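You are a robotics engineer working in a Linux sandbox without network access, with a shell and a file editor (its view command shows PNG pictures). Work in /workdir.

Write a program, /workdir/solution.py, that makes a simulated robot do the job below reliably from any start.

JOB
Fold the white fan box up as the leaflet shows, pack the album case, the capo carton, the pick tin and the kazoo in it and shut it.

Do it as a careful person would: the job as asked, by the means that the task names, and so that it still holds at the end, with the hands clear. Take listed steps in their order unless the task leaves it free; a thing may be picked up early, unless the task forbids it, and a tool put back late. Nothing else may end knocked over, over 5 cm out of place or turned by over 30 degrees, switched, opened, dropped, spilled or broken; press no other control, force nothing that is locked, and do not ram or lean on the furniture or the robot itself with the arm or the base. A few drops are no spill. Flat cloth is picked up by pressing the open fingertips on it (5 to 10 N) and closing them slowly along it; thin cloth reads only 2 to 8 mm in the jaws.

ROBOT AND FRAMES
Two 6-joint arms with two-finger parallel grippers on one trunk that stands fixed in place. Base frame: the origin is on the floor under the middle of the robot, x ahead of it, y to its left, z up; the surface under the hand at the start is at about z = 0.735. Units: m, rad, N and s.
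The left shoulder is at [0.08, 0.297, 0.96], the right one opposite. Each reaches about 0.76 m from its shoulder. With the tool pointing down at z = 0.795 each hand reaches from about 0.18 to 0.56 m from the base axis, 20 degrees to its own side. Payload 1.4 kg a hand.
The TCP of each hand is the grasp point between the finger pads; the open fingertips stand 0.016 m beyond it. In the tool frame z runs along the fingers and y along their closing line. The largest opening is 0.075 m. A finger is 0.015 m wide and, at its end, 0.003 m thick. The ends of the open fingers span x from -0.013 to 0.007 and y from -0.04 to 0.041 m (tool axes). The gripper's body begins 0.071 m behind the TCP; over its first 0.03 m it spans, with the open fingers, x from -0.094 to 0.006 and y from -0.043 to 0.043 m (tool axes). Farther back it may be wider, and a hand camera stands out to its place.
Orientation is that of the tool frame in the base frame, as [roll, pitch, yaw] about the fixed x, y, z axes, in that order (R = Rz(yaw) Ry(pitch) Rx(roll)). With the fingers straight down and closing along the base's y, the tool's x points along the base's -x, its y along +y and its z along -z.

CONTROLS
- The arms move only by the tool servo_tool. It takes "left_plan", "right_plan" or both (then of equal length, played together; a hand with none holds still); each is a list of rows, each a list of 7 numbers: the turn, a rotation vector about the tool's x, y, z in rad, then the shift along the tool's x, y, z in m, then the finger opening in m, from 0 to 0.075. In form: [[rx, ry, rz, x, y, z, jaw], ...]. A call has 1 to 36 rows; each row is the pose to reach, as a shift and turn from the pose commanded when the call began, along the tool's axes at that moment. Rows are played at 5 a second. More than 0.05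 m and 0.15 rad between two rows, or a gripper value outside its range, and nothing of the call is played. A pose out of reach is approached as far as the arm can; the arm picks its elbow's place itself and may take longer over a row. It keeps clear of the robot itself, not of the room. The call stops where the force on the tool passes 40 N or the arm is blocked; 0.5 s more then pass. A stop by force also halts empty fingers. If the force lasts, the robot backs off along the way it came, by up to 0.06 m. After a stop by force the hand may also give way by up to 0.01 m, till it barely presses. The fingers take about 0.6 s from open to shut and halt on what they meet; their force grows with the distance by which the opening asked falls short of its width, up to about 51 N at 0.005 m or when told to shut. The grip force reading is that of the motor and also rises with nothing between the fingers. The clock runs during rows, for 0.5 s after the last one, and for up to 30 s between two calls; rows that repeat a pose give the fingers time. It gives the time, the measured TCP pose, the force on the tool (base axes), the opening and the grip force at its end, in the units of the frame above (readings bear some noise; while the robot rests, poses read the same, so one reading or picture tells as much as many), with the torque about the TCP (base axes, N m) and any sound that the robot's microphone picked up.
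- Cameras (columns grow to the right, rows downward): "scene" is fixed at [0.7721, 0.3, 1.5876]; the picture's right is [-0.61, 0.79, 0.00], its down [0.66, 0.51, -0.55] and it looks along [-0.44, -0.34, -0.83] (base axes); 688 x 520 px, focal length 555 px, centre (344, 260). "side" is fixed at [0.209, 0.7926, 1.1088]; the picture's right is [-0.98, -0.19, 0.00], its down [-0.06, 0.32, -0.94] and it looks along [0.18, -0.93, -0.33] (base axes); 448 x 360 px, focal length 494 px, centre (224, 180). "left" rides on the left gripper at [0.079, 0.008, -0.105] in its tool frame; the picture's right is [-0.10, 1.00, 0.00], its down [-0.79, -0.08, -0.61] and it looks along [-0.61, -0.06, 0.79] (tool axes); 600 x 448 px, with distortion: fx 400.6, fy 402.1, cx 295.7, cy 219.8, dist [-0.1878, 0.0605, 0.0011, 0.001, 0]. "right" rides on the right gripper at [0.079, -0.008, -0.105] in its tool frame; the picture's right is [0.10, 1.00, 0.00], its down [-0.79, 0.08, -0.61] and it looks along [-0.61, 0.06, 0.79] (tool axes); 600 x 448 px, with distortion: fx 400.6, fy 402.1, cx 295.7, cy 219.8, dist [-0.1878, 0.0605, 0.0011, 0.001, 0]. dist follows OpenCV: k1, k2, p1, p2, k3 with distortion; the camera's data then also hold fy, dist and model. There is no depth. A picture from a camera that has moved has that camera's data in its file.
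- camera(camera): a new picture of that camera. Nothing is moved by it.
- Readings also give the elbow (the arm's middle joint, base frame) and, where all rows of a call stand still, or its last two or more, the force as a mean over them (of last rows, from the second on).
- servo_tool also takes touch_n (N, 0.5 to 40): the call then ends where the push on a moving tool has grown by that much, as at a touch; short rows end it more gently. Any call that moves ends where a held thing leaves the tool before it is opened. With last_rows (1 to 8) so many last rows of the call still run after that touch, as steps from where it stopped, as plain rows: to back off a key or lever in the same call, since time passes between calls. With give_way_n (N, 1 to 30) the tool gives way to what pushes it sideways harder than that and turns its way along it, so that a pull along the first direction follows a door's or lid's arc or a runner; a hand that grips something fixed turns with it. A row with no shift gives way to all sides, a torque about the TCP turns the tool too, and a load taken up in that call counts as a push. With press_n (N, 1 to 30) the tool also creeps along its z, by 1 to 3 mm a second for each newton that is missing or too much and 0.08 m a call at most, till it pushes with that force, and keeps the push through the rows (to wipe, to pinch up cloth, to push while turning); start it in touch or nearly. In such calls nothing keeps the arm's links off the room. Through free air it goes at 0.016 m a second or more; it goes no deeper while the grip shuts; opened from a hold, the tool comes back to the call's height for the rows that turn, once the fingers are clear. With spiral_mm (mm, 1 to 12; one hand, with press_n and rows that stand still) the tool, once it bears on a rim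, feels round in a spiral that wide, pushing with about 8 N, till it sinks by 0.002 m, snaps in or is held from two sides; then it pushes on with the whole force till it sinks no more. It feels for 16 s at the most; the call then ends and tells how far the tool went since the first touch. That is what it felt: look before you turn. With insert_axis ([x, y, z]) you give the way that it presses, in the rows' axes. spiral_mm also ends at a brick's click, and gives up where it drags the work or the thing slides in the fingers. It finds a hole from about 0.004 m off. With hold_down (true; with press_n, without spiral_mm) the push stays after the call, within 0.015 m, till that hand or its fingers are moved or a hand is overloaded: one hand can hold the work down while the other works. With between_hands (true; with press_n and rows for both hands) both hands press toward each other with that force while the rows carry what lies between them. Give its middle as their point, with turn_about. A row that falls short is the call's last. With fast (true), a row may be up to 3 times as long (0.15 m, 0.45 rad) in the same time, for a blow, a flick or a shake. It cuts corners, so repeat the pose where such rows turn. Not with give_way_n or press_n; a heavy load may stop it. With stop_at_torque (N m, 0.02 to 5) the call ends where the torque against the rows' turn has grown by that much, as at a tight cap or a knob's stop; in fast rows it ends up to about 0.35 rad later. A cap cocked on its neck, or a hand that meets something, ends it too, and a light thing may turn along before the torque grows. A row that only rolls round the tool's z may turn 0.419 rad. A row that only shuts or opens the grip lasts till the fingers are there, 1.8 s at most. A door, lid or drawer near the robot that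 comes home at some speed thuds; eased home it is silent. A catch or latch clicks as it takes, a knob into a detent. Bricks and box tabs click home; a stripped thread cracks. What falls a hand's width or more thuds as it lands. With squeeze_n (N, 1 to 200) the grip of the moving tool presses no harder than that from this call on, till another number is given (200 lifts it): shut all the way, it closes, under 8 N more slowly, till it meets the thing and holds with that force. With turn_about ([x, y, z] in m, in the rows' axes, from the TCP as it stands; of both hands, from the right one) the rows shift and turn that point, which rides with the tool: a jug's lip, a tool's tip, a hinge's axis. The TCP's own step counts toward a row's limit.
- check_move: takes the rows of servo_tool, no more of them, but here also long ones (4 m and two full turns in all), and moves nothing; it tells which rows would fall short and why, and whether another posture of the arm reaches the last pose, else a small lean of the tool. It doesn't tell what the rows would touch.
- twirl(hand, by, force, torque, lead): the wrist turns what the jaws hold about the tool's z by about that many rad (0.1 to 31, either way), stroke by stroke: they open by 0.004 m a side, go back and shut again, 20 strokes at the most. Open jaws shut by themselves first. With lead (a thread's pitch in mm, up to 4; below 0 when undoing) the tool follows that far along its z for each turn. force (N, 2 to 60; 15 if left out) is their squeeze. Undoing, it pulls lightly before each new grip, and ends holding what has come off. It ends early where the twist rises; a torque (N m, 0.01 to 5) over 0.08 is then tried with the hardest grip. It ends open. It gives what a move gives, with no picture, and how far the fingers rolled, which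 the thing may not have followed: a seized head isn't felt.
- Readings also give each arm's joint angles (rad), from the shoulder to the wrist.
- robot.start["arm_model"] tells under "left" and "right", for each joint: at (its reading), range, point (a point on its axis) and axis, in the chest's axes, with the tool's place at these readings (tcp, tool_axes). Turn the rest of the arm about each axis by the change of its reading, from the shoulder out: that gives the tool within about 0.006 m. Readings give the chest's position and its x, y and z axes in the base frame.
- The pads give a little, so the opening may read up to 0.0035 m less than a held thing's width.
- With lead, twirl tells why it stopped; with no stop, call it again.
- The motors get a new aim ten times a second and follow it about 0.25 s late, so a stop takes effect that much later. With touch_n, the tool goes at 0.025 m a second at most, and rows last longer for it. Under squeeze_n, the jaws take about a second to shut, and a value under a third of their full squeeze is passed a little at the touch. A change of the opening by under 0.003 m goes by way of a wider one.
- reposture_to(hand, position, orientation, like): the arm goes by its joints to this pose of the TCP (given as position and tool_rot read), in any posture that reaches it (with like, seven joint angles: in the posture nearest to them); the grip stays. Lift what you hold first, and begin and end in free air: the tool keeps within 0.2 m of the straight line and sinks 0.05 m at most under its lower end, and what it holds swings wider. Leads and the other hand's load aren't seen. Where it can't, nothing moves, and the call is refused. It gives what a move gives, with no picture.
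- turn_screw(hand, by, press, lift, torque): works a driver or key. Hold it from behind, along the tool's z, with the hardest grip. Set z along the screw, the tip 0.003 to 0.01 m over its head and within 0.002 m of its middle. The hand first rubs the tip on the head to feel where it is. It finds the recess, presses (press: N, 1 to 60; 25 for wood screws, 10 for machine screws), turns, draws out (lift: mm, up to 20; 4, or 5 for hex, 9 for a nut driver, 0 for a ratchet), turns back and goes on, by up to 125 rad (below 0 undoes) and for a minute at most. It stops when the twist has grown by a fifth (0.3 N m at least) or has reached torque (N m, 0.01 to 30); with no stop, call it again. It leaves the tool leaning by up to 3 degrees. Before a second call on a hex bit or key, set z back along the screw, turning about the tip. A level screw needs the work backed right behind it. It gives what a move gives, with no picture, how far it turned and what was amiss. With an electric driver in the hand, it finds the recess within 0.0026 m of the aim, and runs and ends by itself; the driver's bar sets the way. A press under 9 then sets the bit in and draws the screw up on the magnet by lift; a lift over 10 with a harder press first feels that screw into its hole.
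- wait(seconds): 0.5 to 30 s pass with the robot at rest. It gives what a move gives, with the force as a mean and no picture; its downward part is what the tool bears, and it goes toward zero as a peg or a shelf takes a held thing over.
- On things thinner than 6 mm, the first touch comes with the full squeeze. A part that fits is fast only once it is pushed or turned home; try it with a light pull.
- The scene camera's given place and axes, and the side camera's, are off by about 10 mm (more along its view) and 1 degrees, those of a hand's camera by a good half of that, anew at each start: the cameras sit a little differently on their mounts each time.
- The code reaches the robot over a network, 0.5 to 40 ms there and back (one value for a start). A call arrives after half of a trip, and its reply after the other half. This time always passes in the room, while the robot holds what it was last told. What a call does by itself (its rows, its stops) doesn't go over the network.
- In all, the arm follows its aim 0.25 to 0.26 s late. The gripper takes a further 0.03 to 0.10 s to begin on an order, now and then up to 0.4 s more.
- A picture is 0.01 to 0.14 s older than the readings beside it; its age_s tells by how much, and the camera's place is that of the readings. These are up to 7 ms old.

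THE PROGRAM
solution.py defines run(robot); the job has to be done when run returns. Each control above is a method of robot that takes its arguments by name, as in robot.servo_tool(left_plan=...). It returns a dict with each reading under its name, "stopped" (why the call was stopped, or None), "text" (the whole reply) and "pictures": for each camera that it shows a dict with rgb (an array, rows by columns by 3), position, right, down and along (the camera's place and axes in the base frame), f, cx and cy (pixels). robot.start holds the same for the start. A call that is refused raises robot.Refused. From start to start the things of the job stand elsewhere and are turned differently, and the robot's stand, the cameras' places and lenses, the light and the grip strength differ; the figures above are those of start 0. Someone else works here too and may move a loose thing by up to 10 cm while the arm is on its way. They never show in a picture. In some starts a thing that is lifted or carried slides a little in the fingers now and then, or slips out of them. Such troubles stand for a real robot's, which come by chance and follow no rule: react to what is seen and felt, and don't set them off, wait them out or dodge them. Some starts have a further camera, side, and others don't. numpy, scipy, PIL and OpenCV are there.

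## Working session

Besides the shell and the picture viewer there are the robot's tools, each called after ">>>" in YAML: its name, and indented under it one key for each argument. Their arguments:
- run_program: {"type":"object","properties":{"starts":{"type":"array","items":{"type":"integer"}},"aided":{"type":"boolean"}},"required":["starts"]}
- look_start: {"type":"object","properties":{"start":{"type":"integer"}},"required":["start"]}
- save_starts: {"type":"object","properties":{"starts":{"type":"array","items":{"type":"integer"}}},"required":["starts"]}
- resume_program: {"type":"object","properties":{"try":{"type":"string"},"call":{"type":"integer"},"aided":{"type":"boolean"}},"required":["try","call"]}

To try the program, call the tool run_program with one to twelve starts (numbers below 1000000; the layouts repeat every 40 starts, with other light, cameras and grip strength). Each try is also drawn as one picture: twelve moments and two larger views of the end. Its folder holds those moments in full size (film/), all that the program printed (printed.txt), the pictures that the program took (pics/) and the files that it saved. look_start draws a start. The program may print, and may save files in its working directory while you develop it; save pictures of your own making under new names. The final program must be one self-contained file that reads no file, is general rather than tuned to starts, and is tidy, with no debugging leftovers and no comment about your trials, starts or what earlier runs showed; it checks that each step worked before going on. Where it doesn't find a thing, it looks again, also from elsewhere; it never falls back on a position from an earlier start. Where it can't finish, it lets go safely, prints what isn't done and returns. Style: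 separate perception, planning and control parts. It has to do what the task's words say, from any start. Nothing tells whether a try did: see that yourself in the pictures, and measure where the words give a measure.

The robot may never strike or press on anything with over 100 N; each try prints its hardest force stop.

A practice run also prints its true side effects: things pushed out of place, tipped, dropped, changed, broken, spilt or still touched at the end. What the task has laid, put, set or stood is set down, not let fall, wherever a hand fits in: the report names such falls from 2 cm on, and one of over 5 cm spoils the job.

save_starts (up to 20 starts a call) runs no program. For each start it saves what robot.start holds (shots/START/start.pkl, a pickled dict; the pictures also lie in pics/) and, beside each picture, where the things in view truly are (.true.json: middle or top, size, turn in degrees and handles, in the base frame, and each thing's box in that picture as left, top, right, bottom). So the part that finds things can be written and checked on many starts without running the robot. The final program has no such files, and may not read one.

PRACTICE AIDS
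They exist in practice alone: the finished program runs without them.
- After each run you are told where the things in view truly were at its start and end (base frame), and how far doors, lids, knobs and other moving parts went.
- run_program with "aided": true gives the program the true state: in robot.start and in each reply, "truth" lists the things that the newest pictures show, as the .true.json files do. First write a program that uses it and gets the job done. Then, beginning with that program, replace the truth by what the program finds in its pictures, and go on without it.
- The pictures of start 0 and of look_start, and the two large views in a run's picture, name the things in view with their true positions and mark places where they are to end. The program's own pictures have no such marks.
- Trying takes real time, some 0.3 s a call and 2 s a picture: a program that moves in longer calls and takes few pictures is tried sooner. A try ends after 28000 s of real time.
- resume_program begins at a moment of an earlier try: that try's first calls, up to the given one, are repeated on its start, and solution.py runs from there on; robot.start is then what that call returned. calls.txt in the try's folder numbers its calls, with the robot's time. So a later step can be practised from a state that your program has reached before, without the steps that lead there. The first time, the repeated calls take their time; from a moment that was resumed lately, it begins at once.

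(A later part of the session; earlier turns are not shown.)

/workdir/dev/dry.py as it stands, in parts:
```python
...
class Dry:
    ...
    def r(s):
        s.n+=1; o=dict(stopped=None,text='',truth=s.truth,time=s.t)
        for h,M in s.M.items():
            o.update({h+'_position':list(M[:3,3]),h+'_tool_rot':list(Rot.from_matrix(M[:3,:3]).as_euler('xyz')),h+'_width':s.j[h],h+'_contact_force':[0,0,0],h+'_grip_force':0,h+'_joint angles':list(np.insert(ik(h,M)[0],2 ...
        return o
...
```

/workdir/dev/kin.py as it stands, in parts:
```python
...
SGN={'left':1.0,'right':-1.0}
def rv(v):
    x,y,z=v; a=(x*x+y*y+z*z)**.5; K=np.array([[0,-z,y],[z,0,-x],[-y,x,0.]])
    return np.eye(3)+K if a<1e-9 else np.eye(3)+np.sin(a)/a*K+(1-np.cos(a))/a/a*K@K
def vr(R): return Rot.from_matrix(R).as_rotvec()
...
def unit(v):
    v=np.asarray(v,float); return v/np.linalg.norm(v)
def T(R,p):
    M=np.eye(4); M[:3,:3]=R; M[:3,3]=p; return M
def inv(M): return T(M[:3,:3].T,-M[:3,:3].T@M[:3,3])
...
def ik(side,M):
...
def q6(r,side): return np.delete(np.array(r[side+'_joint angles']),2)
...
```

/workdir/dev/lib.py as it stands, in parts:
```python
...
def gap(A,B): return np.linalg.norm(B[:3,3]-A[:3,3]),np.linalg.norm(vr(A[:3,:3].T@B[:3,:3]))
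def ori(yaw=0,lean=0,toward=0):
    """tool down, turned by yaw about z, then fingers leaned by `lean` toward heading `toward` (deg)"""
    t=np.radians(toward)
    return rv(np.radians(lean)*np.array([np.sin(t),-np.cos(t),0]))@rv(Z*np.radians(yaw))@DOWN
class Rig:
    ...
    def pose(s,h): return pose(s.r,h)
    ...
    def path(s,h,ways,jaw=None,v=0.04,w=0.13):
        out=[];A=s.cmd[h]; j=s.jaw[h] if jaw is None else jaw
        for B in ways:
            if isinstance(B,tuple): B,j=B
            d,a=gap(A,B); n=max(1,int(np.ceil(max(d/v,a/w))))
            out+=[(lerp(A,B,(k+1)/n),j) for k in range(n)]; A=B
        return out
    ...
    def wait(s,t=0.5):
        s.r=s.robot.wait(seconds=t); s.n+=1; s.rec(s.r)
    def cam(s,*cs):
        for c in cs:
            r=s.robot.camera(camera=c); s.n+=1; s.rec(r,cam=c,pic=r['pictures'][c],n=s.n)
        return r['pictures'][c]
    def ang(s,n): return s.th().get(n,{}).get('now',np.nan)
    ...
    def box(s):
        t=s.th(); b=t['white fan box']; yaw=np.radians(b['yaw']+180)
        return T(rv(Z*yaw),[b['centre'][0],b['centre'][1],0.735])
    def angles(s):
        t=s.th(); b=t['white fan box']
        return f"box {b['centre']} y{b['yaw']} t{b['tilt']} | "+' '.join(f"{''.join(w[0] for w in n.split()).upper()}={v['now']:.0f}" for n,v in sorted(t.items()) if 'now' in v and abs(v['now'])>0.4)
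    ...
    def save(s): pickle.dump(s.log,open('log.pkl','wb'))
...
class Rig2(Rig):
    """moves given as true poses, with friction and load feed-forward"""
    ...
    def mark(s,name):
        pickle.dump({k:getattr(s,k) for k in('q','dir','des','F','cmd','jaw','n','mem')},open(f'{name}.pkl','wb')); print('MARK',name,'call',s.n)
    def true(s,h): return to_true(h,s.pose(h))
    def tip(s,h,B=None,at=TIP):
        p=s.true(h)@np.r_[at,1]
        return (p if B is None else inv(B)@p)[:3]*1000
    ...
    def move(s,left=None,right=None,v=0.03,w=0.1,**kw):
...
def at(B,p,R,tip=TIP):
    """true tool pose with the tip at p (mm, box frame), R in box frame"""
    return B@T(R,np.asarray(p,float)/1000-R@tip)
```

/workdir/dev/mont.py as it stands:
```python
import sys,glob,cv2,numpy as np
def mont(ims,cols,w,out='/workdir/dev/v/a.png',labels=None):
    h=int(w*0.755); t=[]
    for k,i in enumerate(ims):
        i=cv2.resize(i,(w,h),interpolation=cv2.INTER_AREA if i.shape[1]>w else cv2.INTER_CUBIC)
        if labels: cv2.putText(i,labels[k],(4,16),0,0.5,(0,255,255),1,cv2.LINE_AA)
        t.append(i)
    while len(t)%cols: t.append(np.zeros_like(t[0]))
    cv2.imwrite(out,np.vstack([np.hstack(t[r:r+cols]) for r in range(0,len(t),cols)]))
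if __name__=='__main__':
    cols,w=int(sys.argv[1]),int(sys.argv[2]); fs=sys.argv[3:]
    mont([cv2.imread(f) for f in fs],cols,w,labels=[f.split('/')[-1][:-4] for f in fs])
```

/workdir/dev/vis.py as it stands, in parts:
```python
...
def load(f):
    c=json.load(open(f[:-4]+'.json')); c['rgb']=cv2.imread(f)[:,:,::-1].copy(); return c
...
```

```bash
cd /workdir
cat > dev/prim.py <<'E'
from lib import *
def fp(y,x=.0,z=.016): return np.array([x,y,z])
def frame(B,u,v,head): return B@T(rv(Z*np.radians(head)),[u/1000,v/1000,0])
class Flap:
    """crease frame H: x outward, z up"""
    def __init__(s,g,h,H,L,yaw,name):
        s.g,s.h,s.H,s.L,s.yaw,s.name=g,h,H,L,yaw,name; s.sg=np.sign(ori(yaw)[0,1]); s.Rb=H[:3,:3]
    def pa(s,w): return fp(-s.sg*w/2)
    def pb(s,w): return fp(s.sg*w/2)
    def M(s,x,z,t,p): return at(s.H,[x,0,z],ori(s.yaw,t,0),p)
    def go(s,W,**k): return s.g.move(**{s.h:W},**k)
    def F(s,x,z): return s.Rb@[x,0,z]
    def w(s): return s.g.r[s.h+'_width']
    def gf(s): return s.g.r[s.h+'_grip_force']
    def st(s,l):
        g=s.g; print(f"  {l}: w={s.w()*1000:.1f} gf={s.gf()} A{g.tip(s.h,s.H,s.pa(s.w()))} B{g.tip(s.h,s.H,s.pb(s.w()))} f={s.Rb.T@g.f(s.h)} {g.ang(s.name)}")
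    def start(s,G=12,N=19,P=7,top=45):
        L=s.L; w=min(.075,(L+21.5)/1000); pb,pa=s.pb,s.pa
        s.go([dict(M=s.M(L+8,50,-6,pb(w)),jaw=w,F=[0,0,0]),s.M(L+8,8,-6,pb(w)),dict(M=s.M(L+8,0,-6,pb(w)),F=[0,0,-1.5],at=pb(w),n=2),
              dict(M=s.M(L-3,0,-6,pb(w)),F=s.F(-2.5,-1.5),at=pb(w),n=3)],squeeze_n=200)
        for k in range(4):
            x=s.g.tip(s.h,s.H,pb(w))[0]; s.st('sweep')
            if x<L-1.5: break
            s.go([dict(M=s.M(L-3-(k+1)*5,0,-6,pb(w)),n=2)])
        W=[dict(M=s.M(x,0,-4.5,pb(w)),F=s.F(-3,-N),at=pb(w))]
        for k in range(8):
            f=(k+1)/8; j=w-.0035*(k//2+1); w1=max(j,w-.009)
            W.append(dict(M=s.M(x,0,-4.5+4*f,pb(w1)),jaw=j,n=1,F=[s.F(-3-(P-3)*f,-N*(1-f)),s.F(0,-N*f)],at=[pb(w1),pa(w1)]))
        s.go(W,squeeze_n=G); s.st('squeeze')
        if s.gf()<G-4: return False
        s.H=s.H@T(np.eye(3),[(s.g.tip(s.h,s.H,pb(s.w()))[0]-L)/1000,0,0])
        s.swing(0,L-s.w()*1000,G,N,P,[3,6,9,12]+list(range(16,top+1,5))); s.st('top')
        return s.gf()>4
    def swing(s,t0,xa,G,N,P,steps):
        L=s.L; t0=np.radians(t0); h=L*np.sin(t0); W=[]
        for d in steps:
            t=t0+np.radians(d); e=np.array([-xa+L*np.cos(t),L*np.sin(t)]); D=np.hypot(*e); w=np.sqrt(D*D-h*h)/1000; tl=np.arctan2(e[1],e[0])-np.arcsin(h/D)
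            S=G+(P*np.cos(tl)+N*np.sin(tl))/2; Ft=(4.3*min(1,d/8)-S*np.sin(t-tl))/np.cos(t-tl)
            fx,fz=-S*np.cos(tl)-Ft*np.sin(tl),-S*np.sin(tl)+Ft*np.cos(tl)
            W.append(dict(M=s.M(xa,2,np.degrees(tl)-1,s.pa(w)),F=[s.F(-P-fx,-N-fz),s.F(fx,fz)],at=[s.pa(w),s.pb(w)+[0,0,-h/1000]],n=1,jaw=.02))
        s.go(W); s.tl=np.degrees(tl)
    def reset(s):
        w=min(.075,(s.L+21.5)/1000)
        s.go([dict(M=s.M(-10,6,s.tl,s.pa(w)),jaw=w,F=[0,0,0],n=4),dict(M=s.M(-10,6,0,s.pa(w)))],squeeze_n=200)
    def stroke(s,t0,G=9,N=13,P=2,top=45):
        w=min(.075,(s.L+21.5)/1000); w1=(s.L*np.cos(np.radians(t0))+4)/1000
        s.go([dict(M=s.M(-8,2,0,s.pa(w)),F=[0,0,-N],at=s.pa(w)),dict(M=s.M(-4,2,0,s.pa(w1)),F=s.F(-P,-N),at=s.pa(w1),jaw=.02,n=7)],squeeze_n=G); s.st('grip')
        s.swing(t0,-3,G,N,P,range(5,top+1,5)); s.st('top')
    def pinch(s,t0,N=8):
        L=s.L; w=min(.075,(L+21.5)/1000); W=[dict(M=s.M(-8,2,0,s.pa(w)),F=[0,0,-N],at=s.pa(w))]
        w1=(L*np.cos(np.radians(t0))+2)/1000
        W+=[dict(M=s.M(-2,2,0,s.pa(w1)),jaw=w1-.002,slow=1,n=4)]
        for k in range(1,13):
            tl=min(k*6,42); rel=t0+(90-t0)*max(0,k-4)/8; w1=(L*np.cos(np.radians(rel))+2)/1000
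            W.append(dict(M=s.M(-2-4*tl/45,2+2*tl/45,tl,s.pa(w1)),jaw=max(0,w1-.004),n=1,F=[0,0,-N+3*k/12],at=s.pa(w1)))
        s.go(W,squeeze_n=22); s.st('pinch')
        c=fp(0); d=lambda t:np.array([-np.sin(np.radians(t)),np.cos(np.radians(t))])*7+[0,1.2]
        s.go([dict(M=s.M(*d(48),48,c),jaw=0,F=[s.F(0,-4),s.F(-4,-4),s.F(4,4)],at=[c,fp(0,0,-.034),c],n=3)],squeeze_n=40); s.st('over')
        s.g.wait(10); s.st('held')
        s.go([dict(M=s.M(*d(-5),-5,c),F=[0,0,-1]),dict(jaw=.03,n=3),dict(M=s.M(10,85,-5,c),F=[0,0,0])],squeeze_n=200)
    def fold(s):
        for k in range(3):
            if s.start(): break
            s.go([dict(M=s.M(s.L,40,0,s.pb(.075)),jaw=.075,F=[0,0,0])]); s.g.cam('scene'); print(s.g.angles())
        else: raise RuntimeError('no start')
        s.g.wait(3); s.reset(); s.st('reset'); s.stroke(22); s.g.wait(3); s.reset(); s.st('reset'); s.pinch(36); s.g.cam('scene'); print(s.g.angles())
E
sed -i 's#d=pickle.load(open(state,.rb.)); s.M#d=pickle.load(open("/workdir/"+state,"rb")); s.M#' dev/dry.py
cat > solution.py <<'E'
import sys; sys.path.insert(0,'/workdir/dev')
from prim import *
def run(robot):
    g=Rig2(robot,'/workdir/runs/019_start0/moved.pkl'); B=g.mem['B']
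    np.set_printoptions(precision=1)
    try:
        g.cam('scene')
        Flap(g,'right',frame(B,-91.5,-20,180),53.5,-90,'right side').fold()
        g.mem['B']=g.box(); g.mark('near')
    finally: g.save()
E
python3 dev/dry.py 0 runs/019_start0/moved.pkl 2>&1 | tail -3
```

```text
    else: raise RuntimeError('no start')
          ^^^^^^^^^^^^^^^^^^^^^^^^^^^^^^
RuntimeError: no start
```

>>> resume_program:
  try: "019_start0"
  call: 6
  aided: true

```text
start 0: the program crashed; ended at 39 s after 13 calls; force stops 0; side effects: fan box is still touched; fan box right side is still touched; picture: runs/028_start0/film.png
truly, at the start (base frame, m): white fan box middle [0.335, -0.064, 0.736], turned -172.0 degrees; album case middle [0.357, 0.255, 0.754], turned -84.0 degrees; white fan box inside top [0.335, -0.066, 0.738], turned -172.0 degrees; capo carton middle [0.432, 0.265, 0.755], turned -81.0 degrees; pick tin middle [0.279, 0.245, 0.753], turned -87.0 degrees; kazoo middle [0.501, 0.274, 0.756], turned -86.0 degrees; white fan box right side middle [0.218, -0.081, 0.736], turned to 0.0 degrees (shut 90.0, open 0.0); white fan box front wall middle [0.32, 0.043, 0.736], turned to -0.0 degrees (shut 90.0, open 0.0); white fan box right front ear middle [0.203, 0.026, 0.736], turned to -0.0 degrees (shut 90.0, open 0.0); white fan box wall top middle [0.316, 0.073, 0.736], turned to -0.0 degrees (shut 90.0, open 0.0); white fan box inner wall middle [0.312, 0.102, 0.736], turned to 0.0 degrees (shut 90.0, open 0.0); white fan box right back ear middle [0.233, -0.187, 0.736], turned to 0.0 degrees (shut 90.0, open 0.0); white fan box back wall middle [0.35, -0.171, 0.736], turned to -0.0 degrees (shut 90.0, open 0.0); white fan box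 left side middle [0.452, -0.048, 0.736], turned to 0.0 degrees (shut 90.0, open 0.0); white fan box left front ear middle [0.437, 0.059, 0.736], turned to -0.0 degrees (shut 90.0, open 0.0); goods board middle [0.39, 0.259, 0.739], turned -82.0 degrees
truly, at the end (base frame, m): white fan box middle [0.427, -0.071, 0.736], turned -175.0 degrees; album case middle [0.357, 0.255, 0.754], turned -84.0 degrees; white fan box inside top [0.428, -0.073, 0.738], turned -175.0 degrees; capo carton middle [0.432, 0.265, 0.755], turned -81.0 degrees; pick tin middle [0.279, 0.245, 0.753], turned -87.0 degrees; kazoo middle [0.501, 0.274, 0.756], turned -86.0 degrees; white fan box right side middle [0.313, -0.082, 0.749], turned to 28.2 degrees (shut 90.0, open 0.0); white fan box right back ear middle [0.323, -0.189, 0.749], turned to 0.2 degrees (shut 90.0, open 0.0); white fan box right front ear middle [0.303, 0.025, 0.749], turned to 0.1 degrees (shut 90.0, open 0.0); white fan box back wall middle [0.438, -0.179, 0.737], turned to 0.1 degrees (shut 90.0, open 0.0); white fan box front wall middle [0.417, 0.037, 0.737], turned to 0.2 degrees (shut 90.0, open 0.0); white fan box right lid wing middle [0.341, -0.295, 0.737], turned to 0.1 degrees (shut 90.0, open 0.0); white fan box wall top middle [0.414, 0.067, 0.737], turned to 0.0 degrees (shut 90.0, open 0.0); white fan box lid middle [0.448, -0.281, 0.737], turned to -0.1 degrees (shut 90.0, open 0.0); white fan box inner wall middle [0.411, 0.096, 0.737], turned to 0.0 degrees (shut 90.0, open 0.0); goods board middle [0.39, 0.259, 0.739], turned -82.0 degrees
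truly, parts that move: white fan box right side turns from 90 (shut) to 0 (open) degrees: 0 at the start, 0 to 59.5 on the way, 28.2 at the end; white fan box front wall turns from 90 (shut) to 0 (open) degrees: -0 at the start, -0 to 0.3 on the way, 0.2 at the end; white fan box right front ear turns from 90 (shut) to 0 (open) degrees: -0 at the start, -0 to 0.1 on the way, 0.1 at the end; white fan box wall top turns from 90 (shut) to 0 (open) degrees: -0 at the start, -0 to -0 on the way, 0 at the end; white fan box inner wall turns from 90 (shut) to 0 (open) degrees: 0 at the start, 0 to 0 on the way, 0 at the end; white fan box right back ear turns from 90 (shut) to 0 (open) degrees: 0 at the start, 0 to 0.2 on the way, 0.2 at the end; white fan box back wall turns from 90 (shut) to 0 (open) degrees: -0 at the start, -0 to 0.3 on the way, 0.1 at the end; white fan box left side turns from 90 (shut) to 0 (open) degrees: 0 at the start, 0 to 0.2 on the way, 0.2 at the end
  sweep: w=75.1 gf=0.0 A[-18.3   0.6   6.9] B[56.6  0.7  0.9] f=[4.5 0.7 4.2] 0.3
  sweep: w=75.1 gf=0.0 A[-29.3   0.2   8.3] B[45.4  0.2  1. ] f=[2.9 1.3 3.1] -0.0
  squeeze: w=68.0 gf=9.4 A[-23.   -0.5   1.8] B[45.   0.1  0.8] f=[ 8.2  0.7 19.3] 2.0
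  top: w=61.0 gf=1.9 A[-14.8   0.2   1.2] B[37.3  1.3 32.8] f=[10.3  2.6  9.5] 41.8
box [0.419, -0.072, 0.736] y-174.0 t0 | RS=17
  sweep: w=75.1 gf=0.1 A[-27.   1.   9.] B[47.7  0.8  1.1] f=[ 0.5  0.2 -0.3] 16.7
  squeeze: w=63.7 gf=12.3 A[-21.4  -1.1   1.5] B[42.2 -0.4 -0.1] f=[ 9.5 -0.5 19.8] 18.1
  top: w=52.1 gf=5.6 A[-10.    0.    0.6] B[33.6  1.2 29.1] f=[ 5.7  0.1 13.5] 59.5
  reset: w=75.1 gf=0.1 A[-9.2  0.6  4.6] B[65.9  0.7  4.4] f=[-1.2 -1.2 -0.8] 27.7
  grip: w=45.9 gf=5.4 A[-4.7  2.   2.3] B[41.2  2.1  1.4] f=[ 2.1 -1.  11.2] 28.2
Traceback (most recent call last):
  File "solution.py", line 8, in run
    Flap(g,'right',frame(B,-91.5,-20,180),53.5,-90,'right side').fold()
    ~~~~~~~~~~~~~~~~~~~~~~~~~~~~~~~~~~~~~~~~~~~~~~~~~~~~~~~~~~~~~~~~~^^
  File "/workdir/dev/prim.py", line 66, in fold
    s.g.wait(3); s.reset(); s.st('reset'); s.stroke(22); s.g.wait(3); s.reset(); s.st('reset'); s.pinch(36); s.g.cam('scene'); print(s.g.angles())
                                           ~~~~~~~~^^^^
  File "/workdir/dev/prim.py", line 48, in stroke
    s.swing(t0,-3,G,N,P,range(5,top+1,5)); s.st('top')
    ~~~~~~~^^^^^^^^^^^^^^^^^^^^^^^^^^^^^^
  File "/workdir/dev/prim.py", line 41, in swing
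    s.go(W); s.tl=np.degrees(tl)
    ~~~~^^^
  File "/workdir/dev/prim.py", line 11, in go
    def go(s,W,**k): return s.g.move(**{s.h:W},**k)
                            ~~~~~~~~^^^^^^^^^^^^^^^
  File "/workdir/dev/lib.py", line 126, in move
    if worst<-0.05: raise RuntimeError(f'out of reach {h} {worst:.2f}')
                    ^^^^^^^^^^^^^^^^^^^^^^^^^^^^^^^^^^^^^^^^^^^^^^^^^^^
RuntimeError: out of reach right -0.05
```

```bash
cd /workdir; cat dev/vis.py | head -40; cat > dev/topv.py <<'E'
import sys,pickle,cv2,numpy as np
sys.path.insert(0,'/workdir/dev')
from mont import mont
def top(p,z=0.735,s=500):
    xs=np.arange(0.95,0.0,-1/s); ys=np.arange(0.55,-0.75,-1/s); P=np.stack(np.broadcast_arrays(xs[:,None],ys[None,:],z),-1)-np.array(p['position'])
    d=P@np.array(p['along']); u=P@np.array(p['right'])/d*p['f']+p['cx']; v=P@np.array(p['down'])/d*p['f']+p['cy']
    im=cv2.remap(np.ascontiguousarray(p['rgb'][...,::-1]),u.astype('f4'),v.astype('f4'),1)
    for x in np.arange(.1,.9,.1): cv2.line(im,(0,int((.95-x)*s)),(12,int((.95-x)*s)),(0,255,255)); cv2.putText(im,'%.1f'%x,(14,int((.95-x)*s)+4),0,.4,(0,255,255))
    for y in(.3,-.3): cv2.circle(im,(int((.55-y)*s),int(.89*s)),int(.47*s),(0,255,0))
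    return im
if __name__=='__main__':
    ns=sys.argv[1:]; mont([top(pickle.load(open(f'/workdir/shots/{n}/start.pkl','rb'))['pictures']['scene']) for n in ns],3,520,labels=ns)
E
python3 dev/topv.py 19 36 2 35 14 15 0 38 25
```

```text
import json,pickle,cv2,numpy as np
from kin import *
def load(f):
    c=json.load(open(f[:-4]+'.json')); c['rgb']=cv2.imread(f)[:,:,::-1].copy(); return c
def camT(c):
    R=np.column_stack([c['right'],c['down'],c['along']]); u,_,v=np.linalg.svd(R)
    return T(u@v,c['position'])
def proj(c,P,C=None):
    C=camT(c) if C is None else C
    Q=(np.asarray(P,float)-C[:3,3])@C[:3,:3]; z=np.maximum(Q[...,2],1e-4); x=Q[...,0]/z; y=Q[...,1]/z
    if 'dist' in c:
        k1,k2,p1,p2,k3=c['dist']; r=np.minimum(x*x+y*y,2.0); s=1+k1*r+k2*r*r+k3*r**3
        x,y=x*s+2*p1*x*y+p2*(r+2*x*x),y*s+p1*(r+2*y*y)+2*p2*x*y
    return np.stack([c['f']*x+c['cx'],c.get('fy',c['f'])*y+c['cy']],-1)
def app(M,P): return np.asarray(P,float)@M[:3,:3].T+M[:3,3]
def rect(c,B,ur,vr_,res,z=0.003,C=None):
    u=np.arange(ur[0],ur[1],res); v=np.arange(vr_[0],vr_[1],res)
    V,U=np.meshgrid(v,u); px=proj(c,app(B,np.stack([U,V,np.full_like(U,z)],-1)),C).astype(np.float32)
    return cv2.remap(c['rgb'],px[...,0],px[...,1],cv2.INTER_CUBIC)
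```

View /workdir/dev/v/a.png

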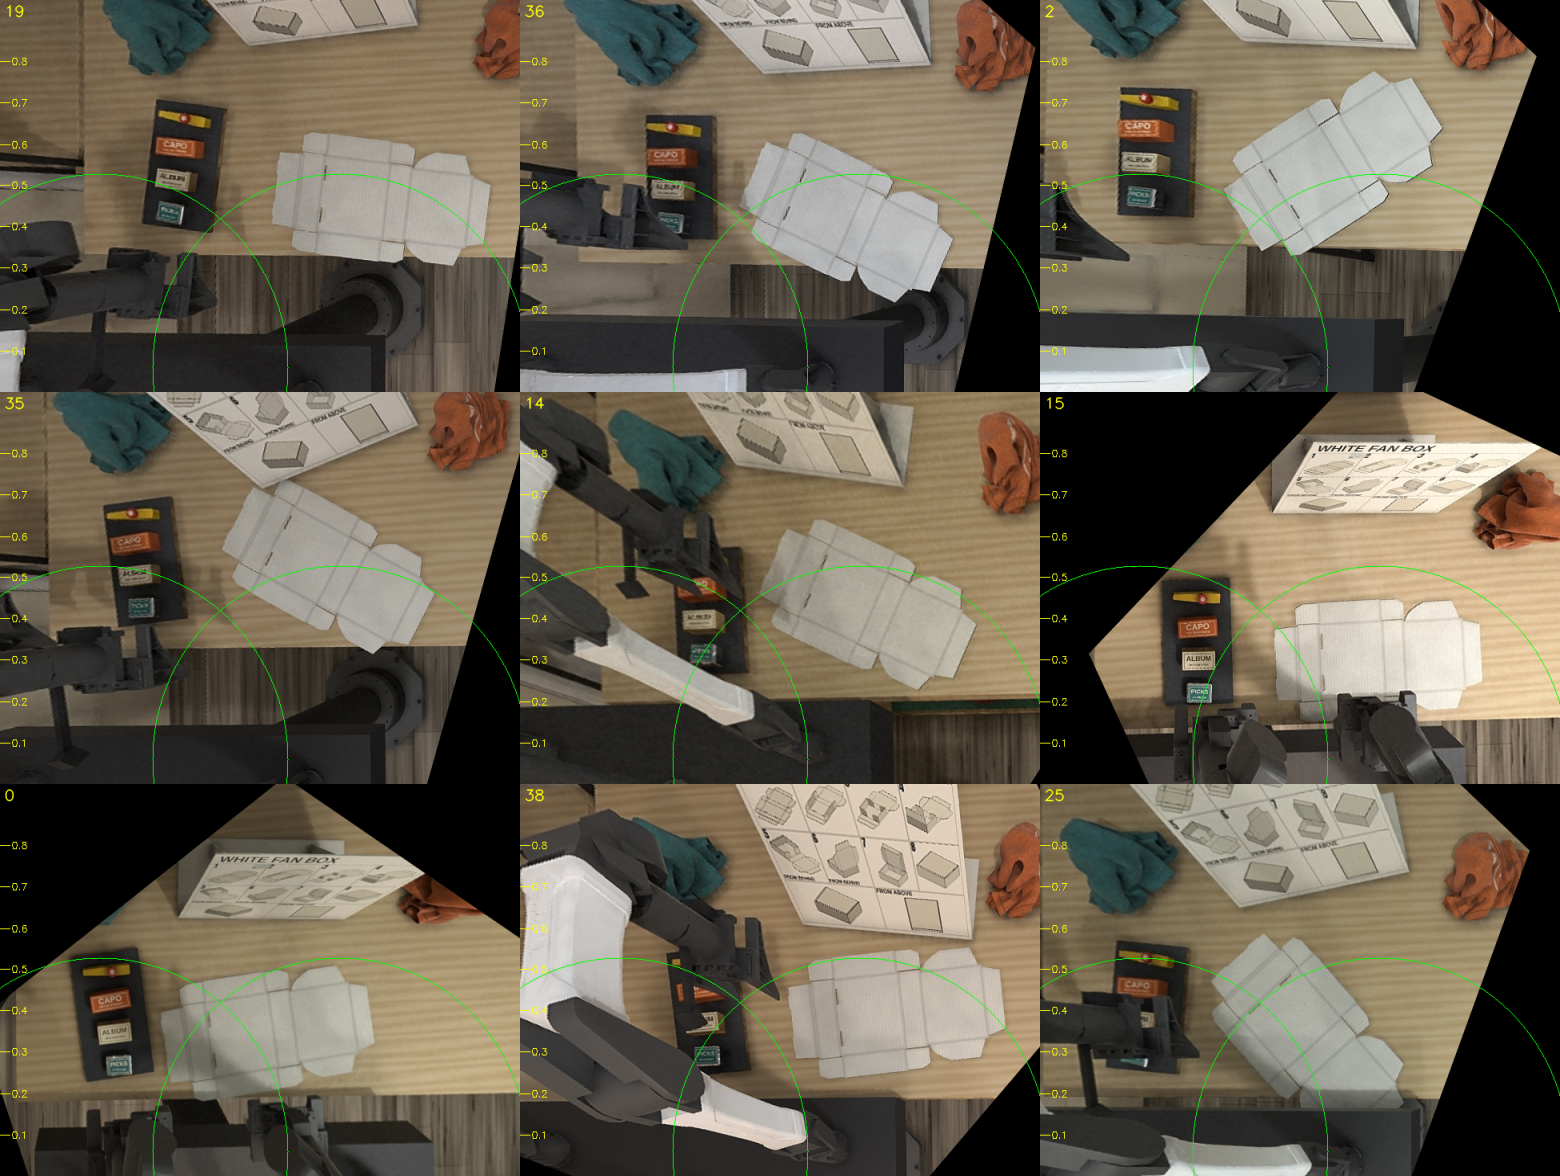

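```bash
cd /workdir; cat runs/019_start0/solution.py | head -20
python3 - <<'E'
import re
s=open('/workdir/dev/prim.py').read()
s=s.replace("return s.gf()>4","return s.w()*1000>.85*L")
s+='''
def settle(g,h,M,tol=1.5,n=3,**w):
    """go to M and correct by the readings"""
    g.move(**{h:[dict(M=M,**w)]}); C=M.copy()
    for k in range(n):
        E=g.true(h); dp=M[:3,3]-E[:3,3]; dr=vr(M[:3,:3]@E[:3,:3].T)
        if np.linalg.norm(dp)*1000<tol and np.linalg.norm(dr)<.012: break
        C=T(rv(dr)@C[:3,:3],C[:3,3]+dp); g.move(**{h:[dict(M=C,n=2)]})
def drag(g,B0,B1,h='right',p=(0,0),yaw=0,N=8):
    R=ori(yaw); A=lambda B,z: at(B,[p[0],p[1],z],R); go=lambda W:g.move(**{h:W})
    go([dict(M=A(B0,70),jaw=.075,F=[0,0,0]),A(B0,10),dict(M=A(B0,2),F=[0,0,-N])])
    E0=g.true(h); G=B1@inv(B0)@E0; C=A(B1,2)
    for k in range(4):
        E=g.true(h); d=(G[:3,3]-E[:3,3])*[1,1,0]; a=vr(G[:3,:3]@E[:3,:3].T)[2]
        print('  drag',d*1000,np.degrees(a))
        if np.linalg.norm(d)<.004 and abs(a)<.03: break
        if k: C=T(rv(Z*a)@C[:3,:3],C[:3,3]+d)
        go([dict(M=C,F=.45*N*unit(d)-N*Z,v=.02)])
    E=g.true(h); B=E@inv(E0)@B0; B=T(rv(Z*np.arctan2(B[1,0],B[0,0])),[B[0,3],B[1,3],.735])
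    go([dict(M=A(B,2),F=[0,0,-2]),dict(M=A(B,70),F=[0,0,0])]); return B
def place(x,y,yaw): return T(rv(Z*np.radians(yaw)),[x,y,.735])
'''
open('/workdir/dev/prim.py','w').write(s)
s=open('/workdir/dev/dry.py').read()
s=s.replace("h+'_width':s.j[h]","h+'_width':max(s.j[h],.06)").replace("h+'_grip_force':0","h+'_grip_force':12")
open('/workdir/dev/dry.py','w').write(s)
E
cat > solution.py <<'E'
import sys; sys.path.insert(0,'/workdir/dev')
from prim import *
def run(robot):
    g=Rig2(robot,'/workdir/runs/019_start0/moved.pkl'); B=g.mem['B']
    np.set_printoptions(precision=1)
    try:
        B=drag(g,B,place(.385,-.17,0)); g.cam('scene'); print(g.angles()); g.mem['B']=B=g.box(); g.mark('placed')
        Flap(g,'right',frame(B,91.5,-20,0),53.5,90,'left side').fold()
        g.mem['B']=B=g.box(); g.mark('far')
        Flap(g,'right',frame(B,-91.5,-20,180),53.5,-90,'right side').fold()
        g.mem['B']=g.box(); g.mark('near')
    finally: g.save()
E
python3 dev/dry.py 0 runs/019_start0/moved.pkl 2>&1 | tail -3
```

```text
import sys; sys.path.insert(0,'/workdir/dev')
from lib import *
def fp(y,x=.0): return np.array([x,y,.016])
def run(robot):
    g=Rig2(robot); B=T(rv(Z*np.radians(8.0)),[0.3352,-0.064,0.735])
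    np.set_printoptions(precision=1)
    try:
        g.move(left=[T(ori(0),[.3,.3,.95])],right=[at(B,[0,-60,60],ori(0))]); g.cam('scene')
        g.move(right=[at(B,[0,-60,10],ori(0)),dict(M=at(B,[0,-60,2],ori(0)),F=[0,0,-8])])
        g.move(right=[dict(F=[4,-1,-8]),dict(M=at(B,[90,-90,2],ori(0)),v=.015),dict(F=[0,0,-8]),dict(M=at(B,[90,-90,40],ori(0)),F=[0,0,0])]); print(g.angles())
        B=g.box(); g.mem['B']=B; Rb=B[:3,:3]; g.mark('moved')
        for s,name in((-1,'right side'),(1,'left side')):
            v=-20; R=lambda t: ori(90,t,90-90*s); pa=lambda w:fp(s*w/2); pb=lambda w:fp(-s*w/2)
            ua=74
            g.move(right=[dict(M=at(B,[s*ua,v,90],R(-2),pa(.075)),jaw=.075,F=[0,0,0]),at(B,[s*ua,v,10],R(-2),pa(.075))],squeeze_n=200)
            g.move(right=[dict(M=at(B,[s*ua,v,2],R(-2),pa(.075)),F=[[0,0,-20],[0,0,-4]],at=[pa(.075),pb(.075)])])
            st=lambda: f"w={g.r['right_width']*1000:.1f} gf={g.r['right_grip_force']} A{g.tip('right',B,pa(g.r['right_width']))} B{g.tip('right',B,pb(g.r['right_width']))} f={g.f('right')} {g.angles()}"
            print(st()); g.cam('right')
            g.move(right=[dict(jaw=0,n=1)],squeeze_n=10); print(st()); g.cam('right')
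            w0=max(.06,g.r['right_width']); a=w0*1000-53.5; ua=91.5-a
    if worst<-0.05: raise RuntimeError(f'out of reach {h} {worst:.2f}')
                    ^^^^^^^^^^^^^^^^^^^^^^^^^^^^^^^^^^^^^^^^^^^^^^^^^^^
RuntimeError: out of reach right -0.13
```

>>> resume_program:
  try: "019_start0"
  call: 6
  aided: true

```text
start 0: the program crashed; ended at 26 s after 8 calls; force stops 0; side effects: none; picture: runs/029_start0/film.png
truly, at the start (base frame, m): white fan box middle [0.335, -0.064, 0.736], turned -172.0 degrees; album case middle [0.357, 0.255, 0.754], turned -84.0 degrees; white fan box inside top [0.335, -0.066, 0.738], turned -172.0 degrees; capo carton middle [0.432, 0.265, 0.755], turned -81.0 degrees; pick tin middle [0.279, 0.245, 0.753], turned -87.0 degrees; kazoo middle [0.501, 0.274, 0.756], turned -86.0 degrees; white fan box right side middle [0.218, -0.081, 0.736], turned to 0.0 degrees (shut 90.0, open 0.0); white fan box front wall middle [0.32, 0.043, 0.736], turned to -0.0 degrees (shut 90.0, open 0.0); white fan box right front ear middle [0.203, 0.026, 0.736], turned to -0.0 degrees (shut 90.0, open 0.0); white fan box wall top middle [0.316, 0.073, 0.736], turned to -0.0 degrees (shut 90.0, open 0.0); white fan box inner wall middle [0.312, 0.102, 0.736], turned to 0.0 degrees (shut 90.0, open 0.0); white fan box right back ear middle [0.233, -0.187, 0.736], turned to 0.0 degrees (shut 90.0, open 0.0); white fan box back wall middle [0.35, -0.171, 0.736], turned to -0.0 degrees (shut 90.0, open 0.0); white fan box left side middle [0.452, -0.048, 0.736], turned to 0.0 degrees (shut 90.0, open 0.0); white fan box left front ear middle [0.437, 0.059, 0.736], turned to -0.0 degrees (shut 90.0, open 0.0); goods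 board middle [0.39, 0.259, 0.739], turned -82.0 degrees
truly, at the end (base frame, m): white fan box middle [0.374, -0.143, 0.736], turned -173.0 degrees; album case middle [0.357, 0.255, 0.754], turned -84.0 degrees; white fan box inside top [0.374, -0.145, 0.738], turned -173.0 degrees; capo carton middle [0.432, 0.265, 0.755], turned -81.0 degrees; pick tin middle [0.279, 0.245, 0.753], turned -87.0 degrees; kazoo middle [0.501, 0.274, 0.756], turned -86.0 degrees; white fan box left side middle [0.491, -0.129, 0.743], turned to 14.0 degrees (shut 90.0, open 0.0); white fan box left back ear middle [0.503, -0.236, 0.743], turned to 0.2 degrees (shut 90.0, open 0.0); white fan box back wall middle [0.387, -0.251, 0.737], turned to 0.0 degrees (shut 90.0, open 0.0); white fan box left front ear middle [0.477, -0.022, 0.743], turned to 0.3 degrees (shut 90.0, open 0.0); white fan box front wall middle [0.361, -0.036, 0.737], turned to 0.3 degrees (shut 90.0, open 0.0); white fan box wall top middle [0.357, -0.006, 0.737], turned to -0.1 degrees (shut 90.0, open 0.0); white fan box left lid wing middle [0.507, -0.343, 0.737], turned to 0.2 degrees (shut 90.0, open 0.0); white fan box inner wall middle [0.354, 0.023, 0.737], turned to -0.0 degrees (shut 90.0, open 0.0); white fan box lid middle [0.399, -0.353, 0.737], turned to -0.1 degrees (shut 90.0, open 0.0); white fan box right side middle [0.257, -0.158, 0.737], turned to 0.3 degrees (shut 90.0, open 0.0)
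truly, parts that move: white fan box right side turns from 90 (shut) to 0 (open) degrees: 0 at the start, 0 to 0.3 on the way, 0.3 at the end; white fan box front wall turns from 90 (shut) to 0 (open) degrees: -0 at the start, -0 to 0.3 on the way, 0.3 at the end; white fan box right front ear turns from 90 (shut) to 0 (open) degrees: -0 at the start, -0 to 0.3 on the way, 0.3 at the end; white fan box wall top turns from 90 (shut) to 0 (open) degrees: -0 at the start, -0.1 to -0 on the way, -0.1 at the end; white fan box inner wall turns from 90 (shut) to 0 (open) degrees: 0 at the start, 0 to 0 on the way, -0 at the end; white fan box right back ear turns from 90 (shut) to 0 (open) degrees: 0 at the start, 0 to 0.2 on the way, 0.2 at the end; white fan box back wall turns from 90 (shut) to 0 (open) degrees: -0 at the start, -0 to 0.1 on the way, 0 at the end; white fan box left side turns from 90 (shut) to 0 (open) degrees: 0 at the start, 0 to 14 on the way, 14 at the end
  drag [-16.  -95.9   0. ] -6.999999999999999
  drag [-7.7 -0.4 -0. ] -0.3973855415394845
  drag [ 3.4 -1.  -0. ] 0.0016818843321504645
box [0.381, -0.142, 0.736] y-173.0 t0 | 
MARK placed call 11
  sweep: w=75.1 gf=0.0 A[-28.4  -1.2   7. ] B[46.2 -1.2 -1.9] f=[5.  1.1 2. ] 0.1
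  squeeze: w=67.5 gf=14.4 A[-26.4  -1.3  -2.7] B[41.  -1.6 -4.6] f=[ 6.8  0.7 16.8] 2.6
  stopped: stopped in row 10 (right hand): the arm was blocked (hand on something outside); the commanded pose is now the measured one
Traceback (most recent call last):
  File "solution.py", line 8, in run
    Flap(g,'right',frame(B,91.5,-20,0),53.5,90,'left side').fold()
    ~~~~~~~~~~~~~~~~~~~~~~~~~~~~~~~~~~~~~~~~~~~~~~~~~~~~~~~~~~~~^^
  File "/workdir/dev/prim.py", line 63, in fold
    if s.start(): break
       ~~~~~~~^^
  File "/workdir/dev/prim.py", line 32, in start
    s.swing(0,L-s.w()*1000,G,N,P,[3,6,9,12]+list(range(16,top+1,5))); s.st('top')
    ~~~~~~~^^^^^^^^^^^^^^^^^^^^^^^^^^^^^^^^^^^^^^^^^^^^^^^^^^^^^^^^^
  File "/workdir/dev/prim.py", line 41, in swing
    s.go(W); s.tl=np.degrees(tl)
    ~~~~^^^
  File "/workdir/dev/prim.py", line 11, in go
    def go(s,W,**k): return s.g.move(**{s.h:W},**k)
                            ~~~~~~~~^^^^^^^^^^^^^^^
  File "/workdir/dev/lib.py", line 138, in move
    if r['stopped']: raise RuntimeError('stopped')
                     ^^^^^^^^^^^^^^^^^^^^^^^^^^^^^
RuntimeError: stopped
```

```bash
cd /workdir; ls runs/029_start0/film; python3 - <<'E'
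import sys,pickle; sys.path.insert(0,'dev')
from lib import *
L=pickle.load(open('runs/029_start0/log.pkl','rb'))
for e in L[-3:]:
    r=e['r']; print(r['text'][:900]); print(np.degrees(ik('right',e['cmd']['right'])[0]),np.degrees(q6(r,'right')))
E
python3 dev/mont.py 2 700 $(ls runs/029_start0/film/* | tail -4)
```

```text
00_5s.png
01_5s.png
02_10s.png
03_10s.png
04_14s.png
05_14s.png
06_19s.png
07_19s.png
08_26s.png
09_26s.png
10_26s.png
11_26s.png
time: 19.4
left_position: [0.304, 0.2922, 0.9457]
left_tool_rot: [-3.11, 0.04, 3.109]
left_contact_force: [0.9, 0.5, 0.4]
left_moment: [0.0, 0.05, 0.02]
left_width: 0.0751
left_grip_force: 0.1
left_joint angles: [0.014, 0.033, 0.0, 1.922, 1.145, 1.538, -0.019]
left_elbow: [0.0889, 0.3001, 1.2238]
right_position: [0.483, -0.1516, 0.7554]
right_tool_rot: [3.009, 0.011, -1.501]
right_contact_force: [4.8, 1.7, 2.0]
right_moment: [0.04, -0.1, 0.0]
right_width: 0.0751
right_grip_force: 0.0
right_joint angles: [0.41, 1.093, 0.0, 1.072, 1.1, 1.517, -1.234]
right_elbow: [0.2932, -0.199, 1.0811]
right joints allow a turn about the tool's z of: [3.316, -0.698]
chest position: [0.0, 0.0001, 0.96]
chest axes: [[1.0, 0.0, 0.0], [0.0, 1.0, 0.0], [0.0, 0.0, 1.0]]
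[ 23.8062  62.2443  62.6007  64.9725  85.9929 -69.799 ] [ 23.4913  62.6243  61.4211  63.0254  86.9177 -70.703 ]
time: 22.6
left_position: [0.3039, 0.2921, 0.9456]
left_tool_rot: [-3.11, 0.04, 3.109]
left_contact_force: [1.1, -0.1, -0.9]
left_moment: [0.02, 0.01, 0.04]
left_width: 0.0751
left_grip_force: 0.1
left_joint angles: [0.014, 0.033, 0.0, 1.923, 1.145, 1.538, -0.019]
left_elbow: [0.0889, 0.3001, 1.2238]
right_position: [0.4802, -0.1522, 0.7486]
right_tool_rot: [3.1, 0.021, -1.505]
right_contact_force: [6.7, 1.5, 16.8]
right_moment: [-0.07, 0.53, -0.09]
right_width: 0.0675
right_grip_force: 14.4
right_joint angles: [0.419, 0.997, 0.0, 1.285, 0.894, 1.538, -1.22]
right_elbow: [0.281, -0.2019, 1.1041]
right joints allow a turn about the tool's z of: [3.316, -0.873]
chest position: [-0.0001, 0.0002, 0.96]
chest axes: [[1.0, 0.0, 0.0001], [0.0, 1.0, -0.0001], [-0.0001, 0.0001, 1.0]]
[ 24.7532  62.3365  77.566   54.4154  84.4418 -68.0942] [ 24.0069  57.1239  73.6251  51.2224  88.1209 -69.9009]
time: 25.7
left_position: [0.3037, 0.2921, 0.9455]
left_tool_rot: [-3.112, 0.038, 3.108]
left_contact_force: [0.3, -1.2, -0.4]
left_moment: [-0.03, 0.03, 0.02]
left_width: 0.0751
left_grip_force: 0.0
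left_joint angles: [0.014, 0.033, 0.0, 1.923, 1.147, 1.539, -0.019]
left_elbow: [0.0889, 0.3001, 1.2238]
right_position: [0.4688, -0.1532, 0.7654]
right_tool_rot: [-2.574, 0.042, -1.489]
right_contact_force: [0.3, 0.9, 0.1]
right_moment: [-0.01, 0.0, -0.06]
right_width: 0.0451
right_grip_force: 0.0
right_joint angles: [0.511, 0.628, 0.0, 2.119, -0.143, 1.763, -1.185]
right_elbow: [0.213, -0.2139, 1.174]
right joints allow a turn about the tool's z of: [3.316, -0.873]
chest position: [0.0, 0.0001, 0.96]
chest axes: [[1.0, 0.0, 0.0], [0.0, 1.0, 0.0], [0.0, 0.0, 1.0]]
stops so far: 1
stopped in row 10 (right hand): the arm was blocked (hand on something outside); the commanded pose is now the m
[ 29.2852  35.9125 121.3569  -8.137  101.0457 -67.7577] [ 29.2781  35.9817 121.4098  -8.1933 101.0125 -67.8955]
```

View /workdir/dev/v/a.png

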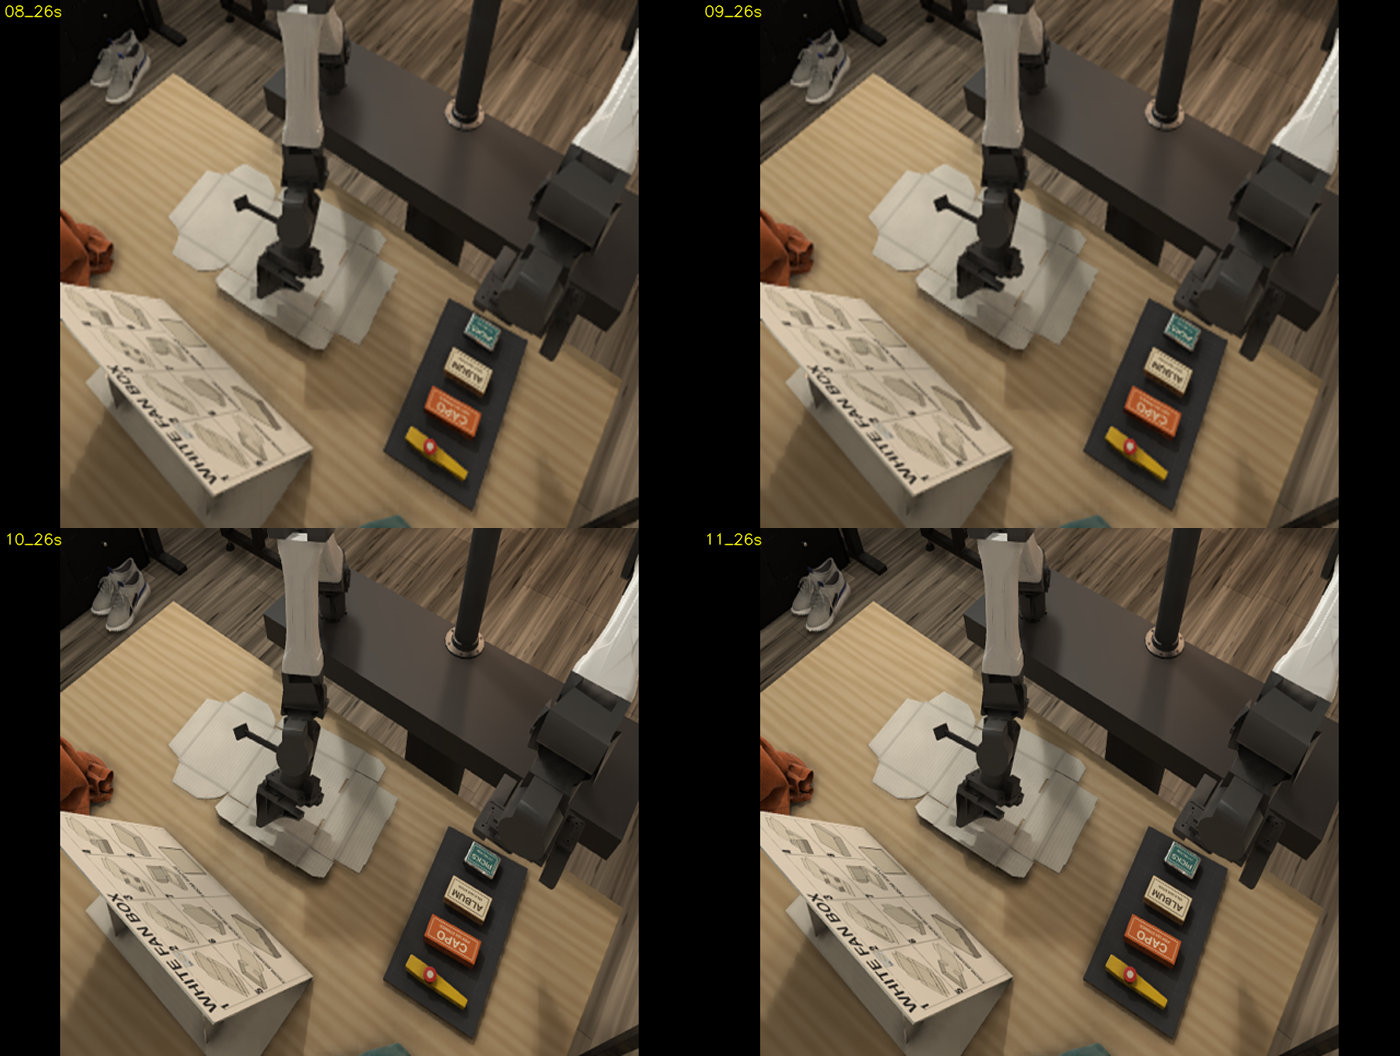

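```bash
cd /workdir; python3 - <<'E'
import sys,pickle,glob; sys.path.insert(0,'dev')
from lib import *
np.set_printoptions(precision=1)
rows=[]
for f in sorted(glob.glob('runs/0*_start0/log.pkl')):
    try: L=pickle.load(open(f,'rb'))
    except Exception as e: continue
    for e in L:
        r=e['r']
        if 'cmd' not in e or 'cam' in e: continue
        if r.get('stopped'): print(f,r['stopped'][:110]); continue
        for h in SGN:
            if h+'_joint angles' not in r: continue
            dq=np.degrees(ik(h,e['cmd'][h])[0]-q6(r,h)); d,a=gap(e['cmd'][h],pose(r,h))
            rows.append((d*1000,np.degrees(a),np.abs(dq).max(),f[5:8],dq))
for k in range(3):
    print('---');
    for x in sorted(rows,key=lambda x:-x[k])[:5]: print('%.0f mm %.1f deg'%x[:2],x[3],x[4])
E
cat runs/029_start0/calls.txt
```

```text
runs/006_start0/log.pkl stopped in row 9 (right hand): the force on the tool changed by as much as was asked; the commanded pose now l
runs/006_start0/log.pkl stopped in row 8 (right hand): the force on the tool changed by as much as was asked; the commanded pose now l
runs/006_start0/log.pkl stopped in row 6 (right hand): the force on the tool changed by as much as was asked; the commanded pose now l
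runs/006_start0/log.pkl stopped in row 4 (right hand): the force on the tool changed by as much as was asked; the commanded pose now l
runs/006_start0/log.pkl stopped in row 6 (right hand): the force on the tool changed by as much as was asked; the commanded pose now l
runs/016_start0/log.pkl stopped in row 10 (right hand): the arm was blocked (arm near the robot's body); the commanded pose is now the
runs/016_start0/log.pkl stopped in row 6 (right hand): the arm was blocked; the commanded pose is now the measured one
runs/016_start0/log.pkl stopped in row 3 (right hand): the arm was blocked; the commanded pose is now the measured one
runs/016_start0/log.pkl stopped in row 2 (left hand): the arm was blocked (arm near the other arm); the commanded pose is now the meas
runs/016_start0/log.pkl stopped in row 1 (left hand): the arm was blocked (hand on the other arm); the commanded pose is now the measu
runs/016_start0/log.pkl stopped in row 1 (right hand): the arm was blocked (hand on the other arm); the commanded pose is now the meas
runs/016_start0/log.pkl stopped in row 3 (right hand): the force on the tool passed its limit at 50 N (the readings are from after the
runs/016_start0/log.pkl stopped in row 3 (right hand): the force on the tool passed its limit at 53 N (the readings are from after the
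runs/021_start0/log.pkl stopped in row 1 (right hand): the force on the tool passed its limit at 40 N (the readings are from after the
runs/022_start0/log.pkl stopped in row 1 (right hand): the force on the tool passed its limit at 40 N (the readings are from after the
runs/024_start0/log.pkl stopped in row 2 (right hand): the force on the tool passed its limit at 40 N (the readings are from after the
runs/029_start0/log.pkl stopped in row 10 (right hand): the arm was blocked (hand on something outside); the commanded pose is now the
---
145 mm 24.5 deg 016 [ 2.   9.8  4.4 10.2  2.2  0.1]
145 mm 24.5 deg 016 [ 2.   9.8  4.4 10.2  2.2  0.1]
144 mm 24.5 deg 016 [ 2.1  9.8  4.4 10.2  1.5  0.1]
144 mm 24.5 deg 016 [ 2.1  9.8  4.4 10.2  2.1  0.1]
144 mm 24.5 deg 016 [ 2.   9.8  4.4 10.2  2.2  0.1]
---
80 mm 49.5 deg 016 [ 10.8 -17.1   6.2  18.4  -6.8 -37.5]
71 mm 43.2 deg 016 [  9.1  -3.6  10.4   2.5  -7.4 -32.3]
68 mm 41.9 deg 016 [  9.1  -3.2  10.    1.9  -7.2 -31.2]
69 mm 41.9 deg 016 [  9.1  -3.3   9.9   2.7  -7.3 -31. ]
64 mm 41.8 deg 016 [  9.2  -5.2   9.4   4.   -6.6 -31.2]
---
48 mm 40.8 deg 016 [ -2.3  -0.7  -3.2   3.1  -1.5 -43.2]
54 mm 40.8 deg 016 [ -2.3  -2.1  -3.3   3.4  -1.4 -43.2]
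56 mm 40.8 deg 016 [ -2.3  -2.6  -3.3   3.8  -1.3 -43.2]
57 mm 40.8 deg 016 [ -2.3  -2.9  -3.4   4.1  -1.3 -43.2]
59 mm 40.8 deg 016 [ -2.3  -3.2  -3.5   4.4  -1.2 -43.2]
1 0.8 s reposture_to
2 1.5 s reposture_to
3 3.3 s servo_tool
4 3.3 s camera
5 4.7 s servo_tool
6 7.8 s servo_tool
7 10.0 s servo_tool
8 11.5 s servo_tool
9 12.5 s servo_tool
10 14.0 s servo_tool
11 14.0 s camera
12 19.4 s servo_tool
13 22.6 s servo_tool
14 25.7 s servo_tool
```

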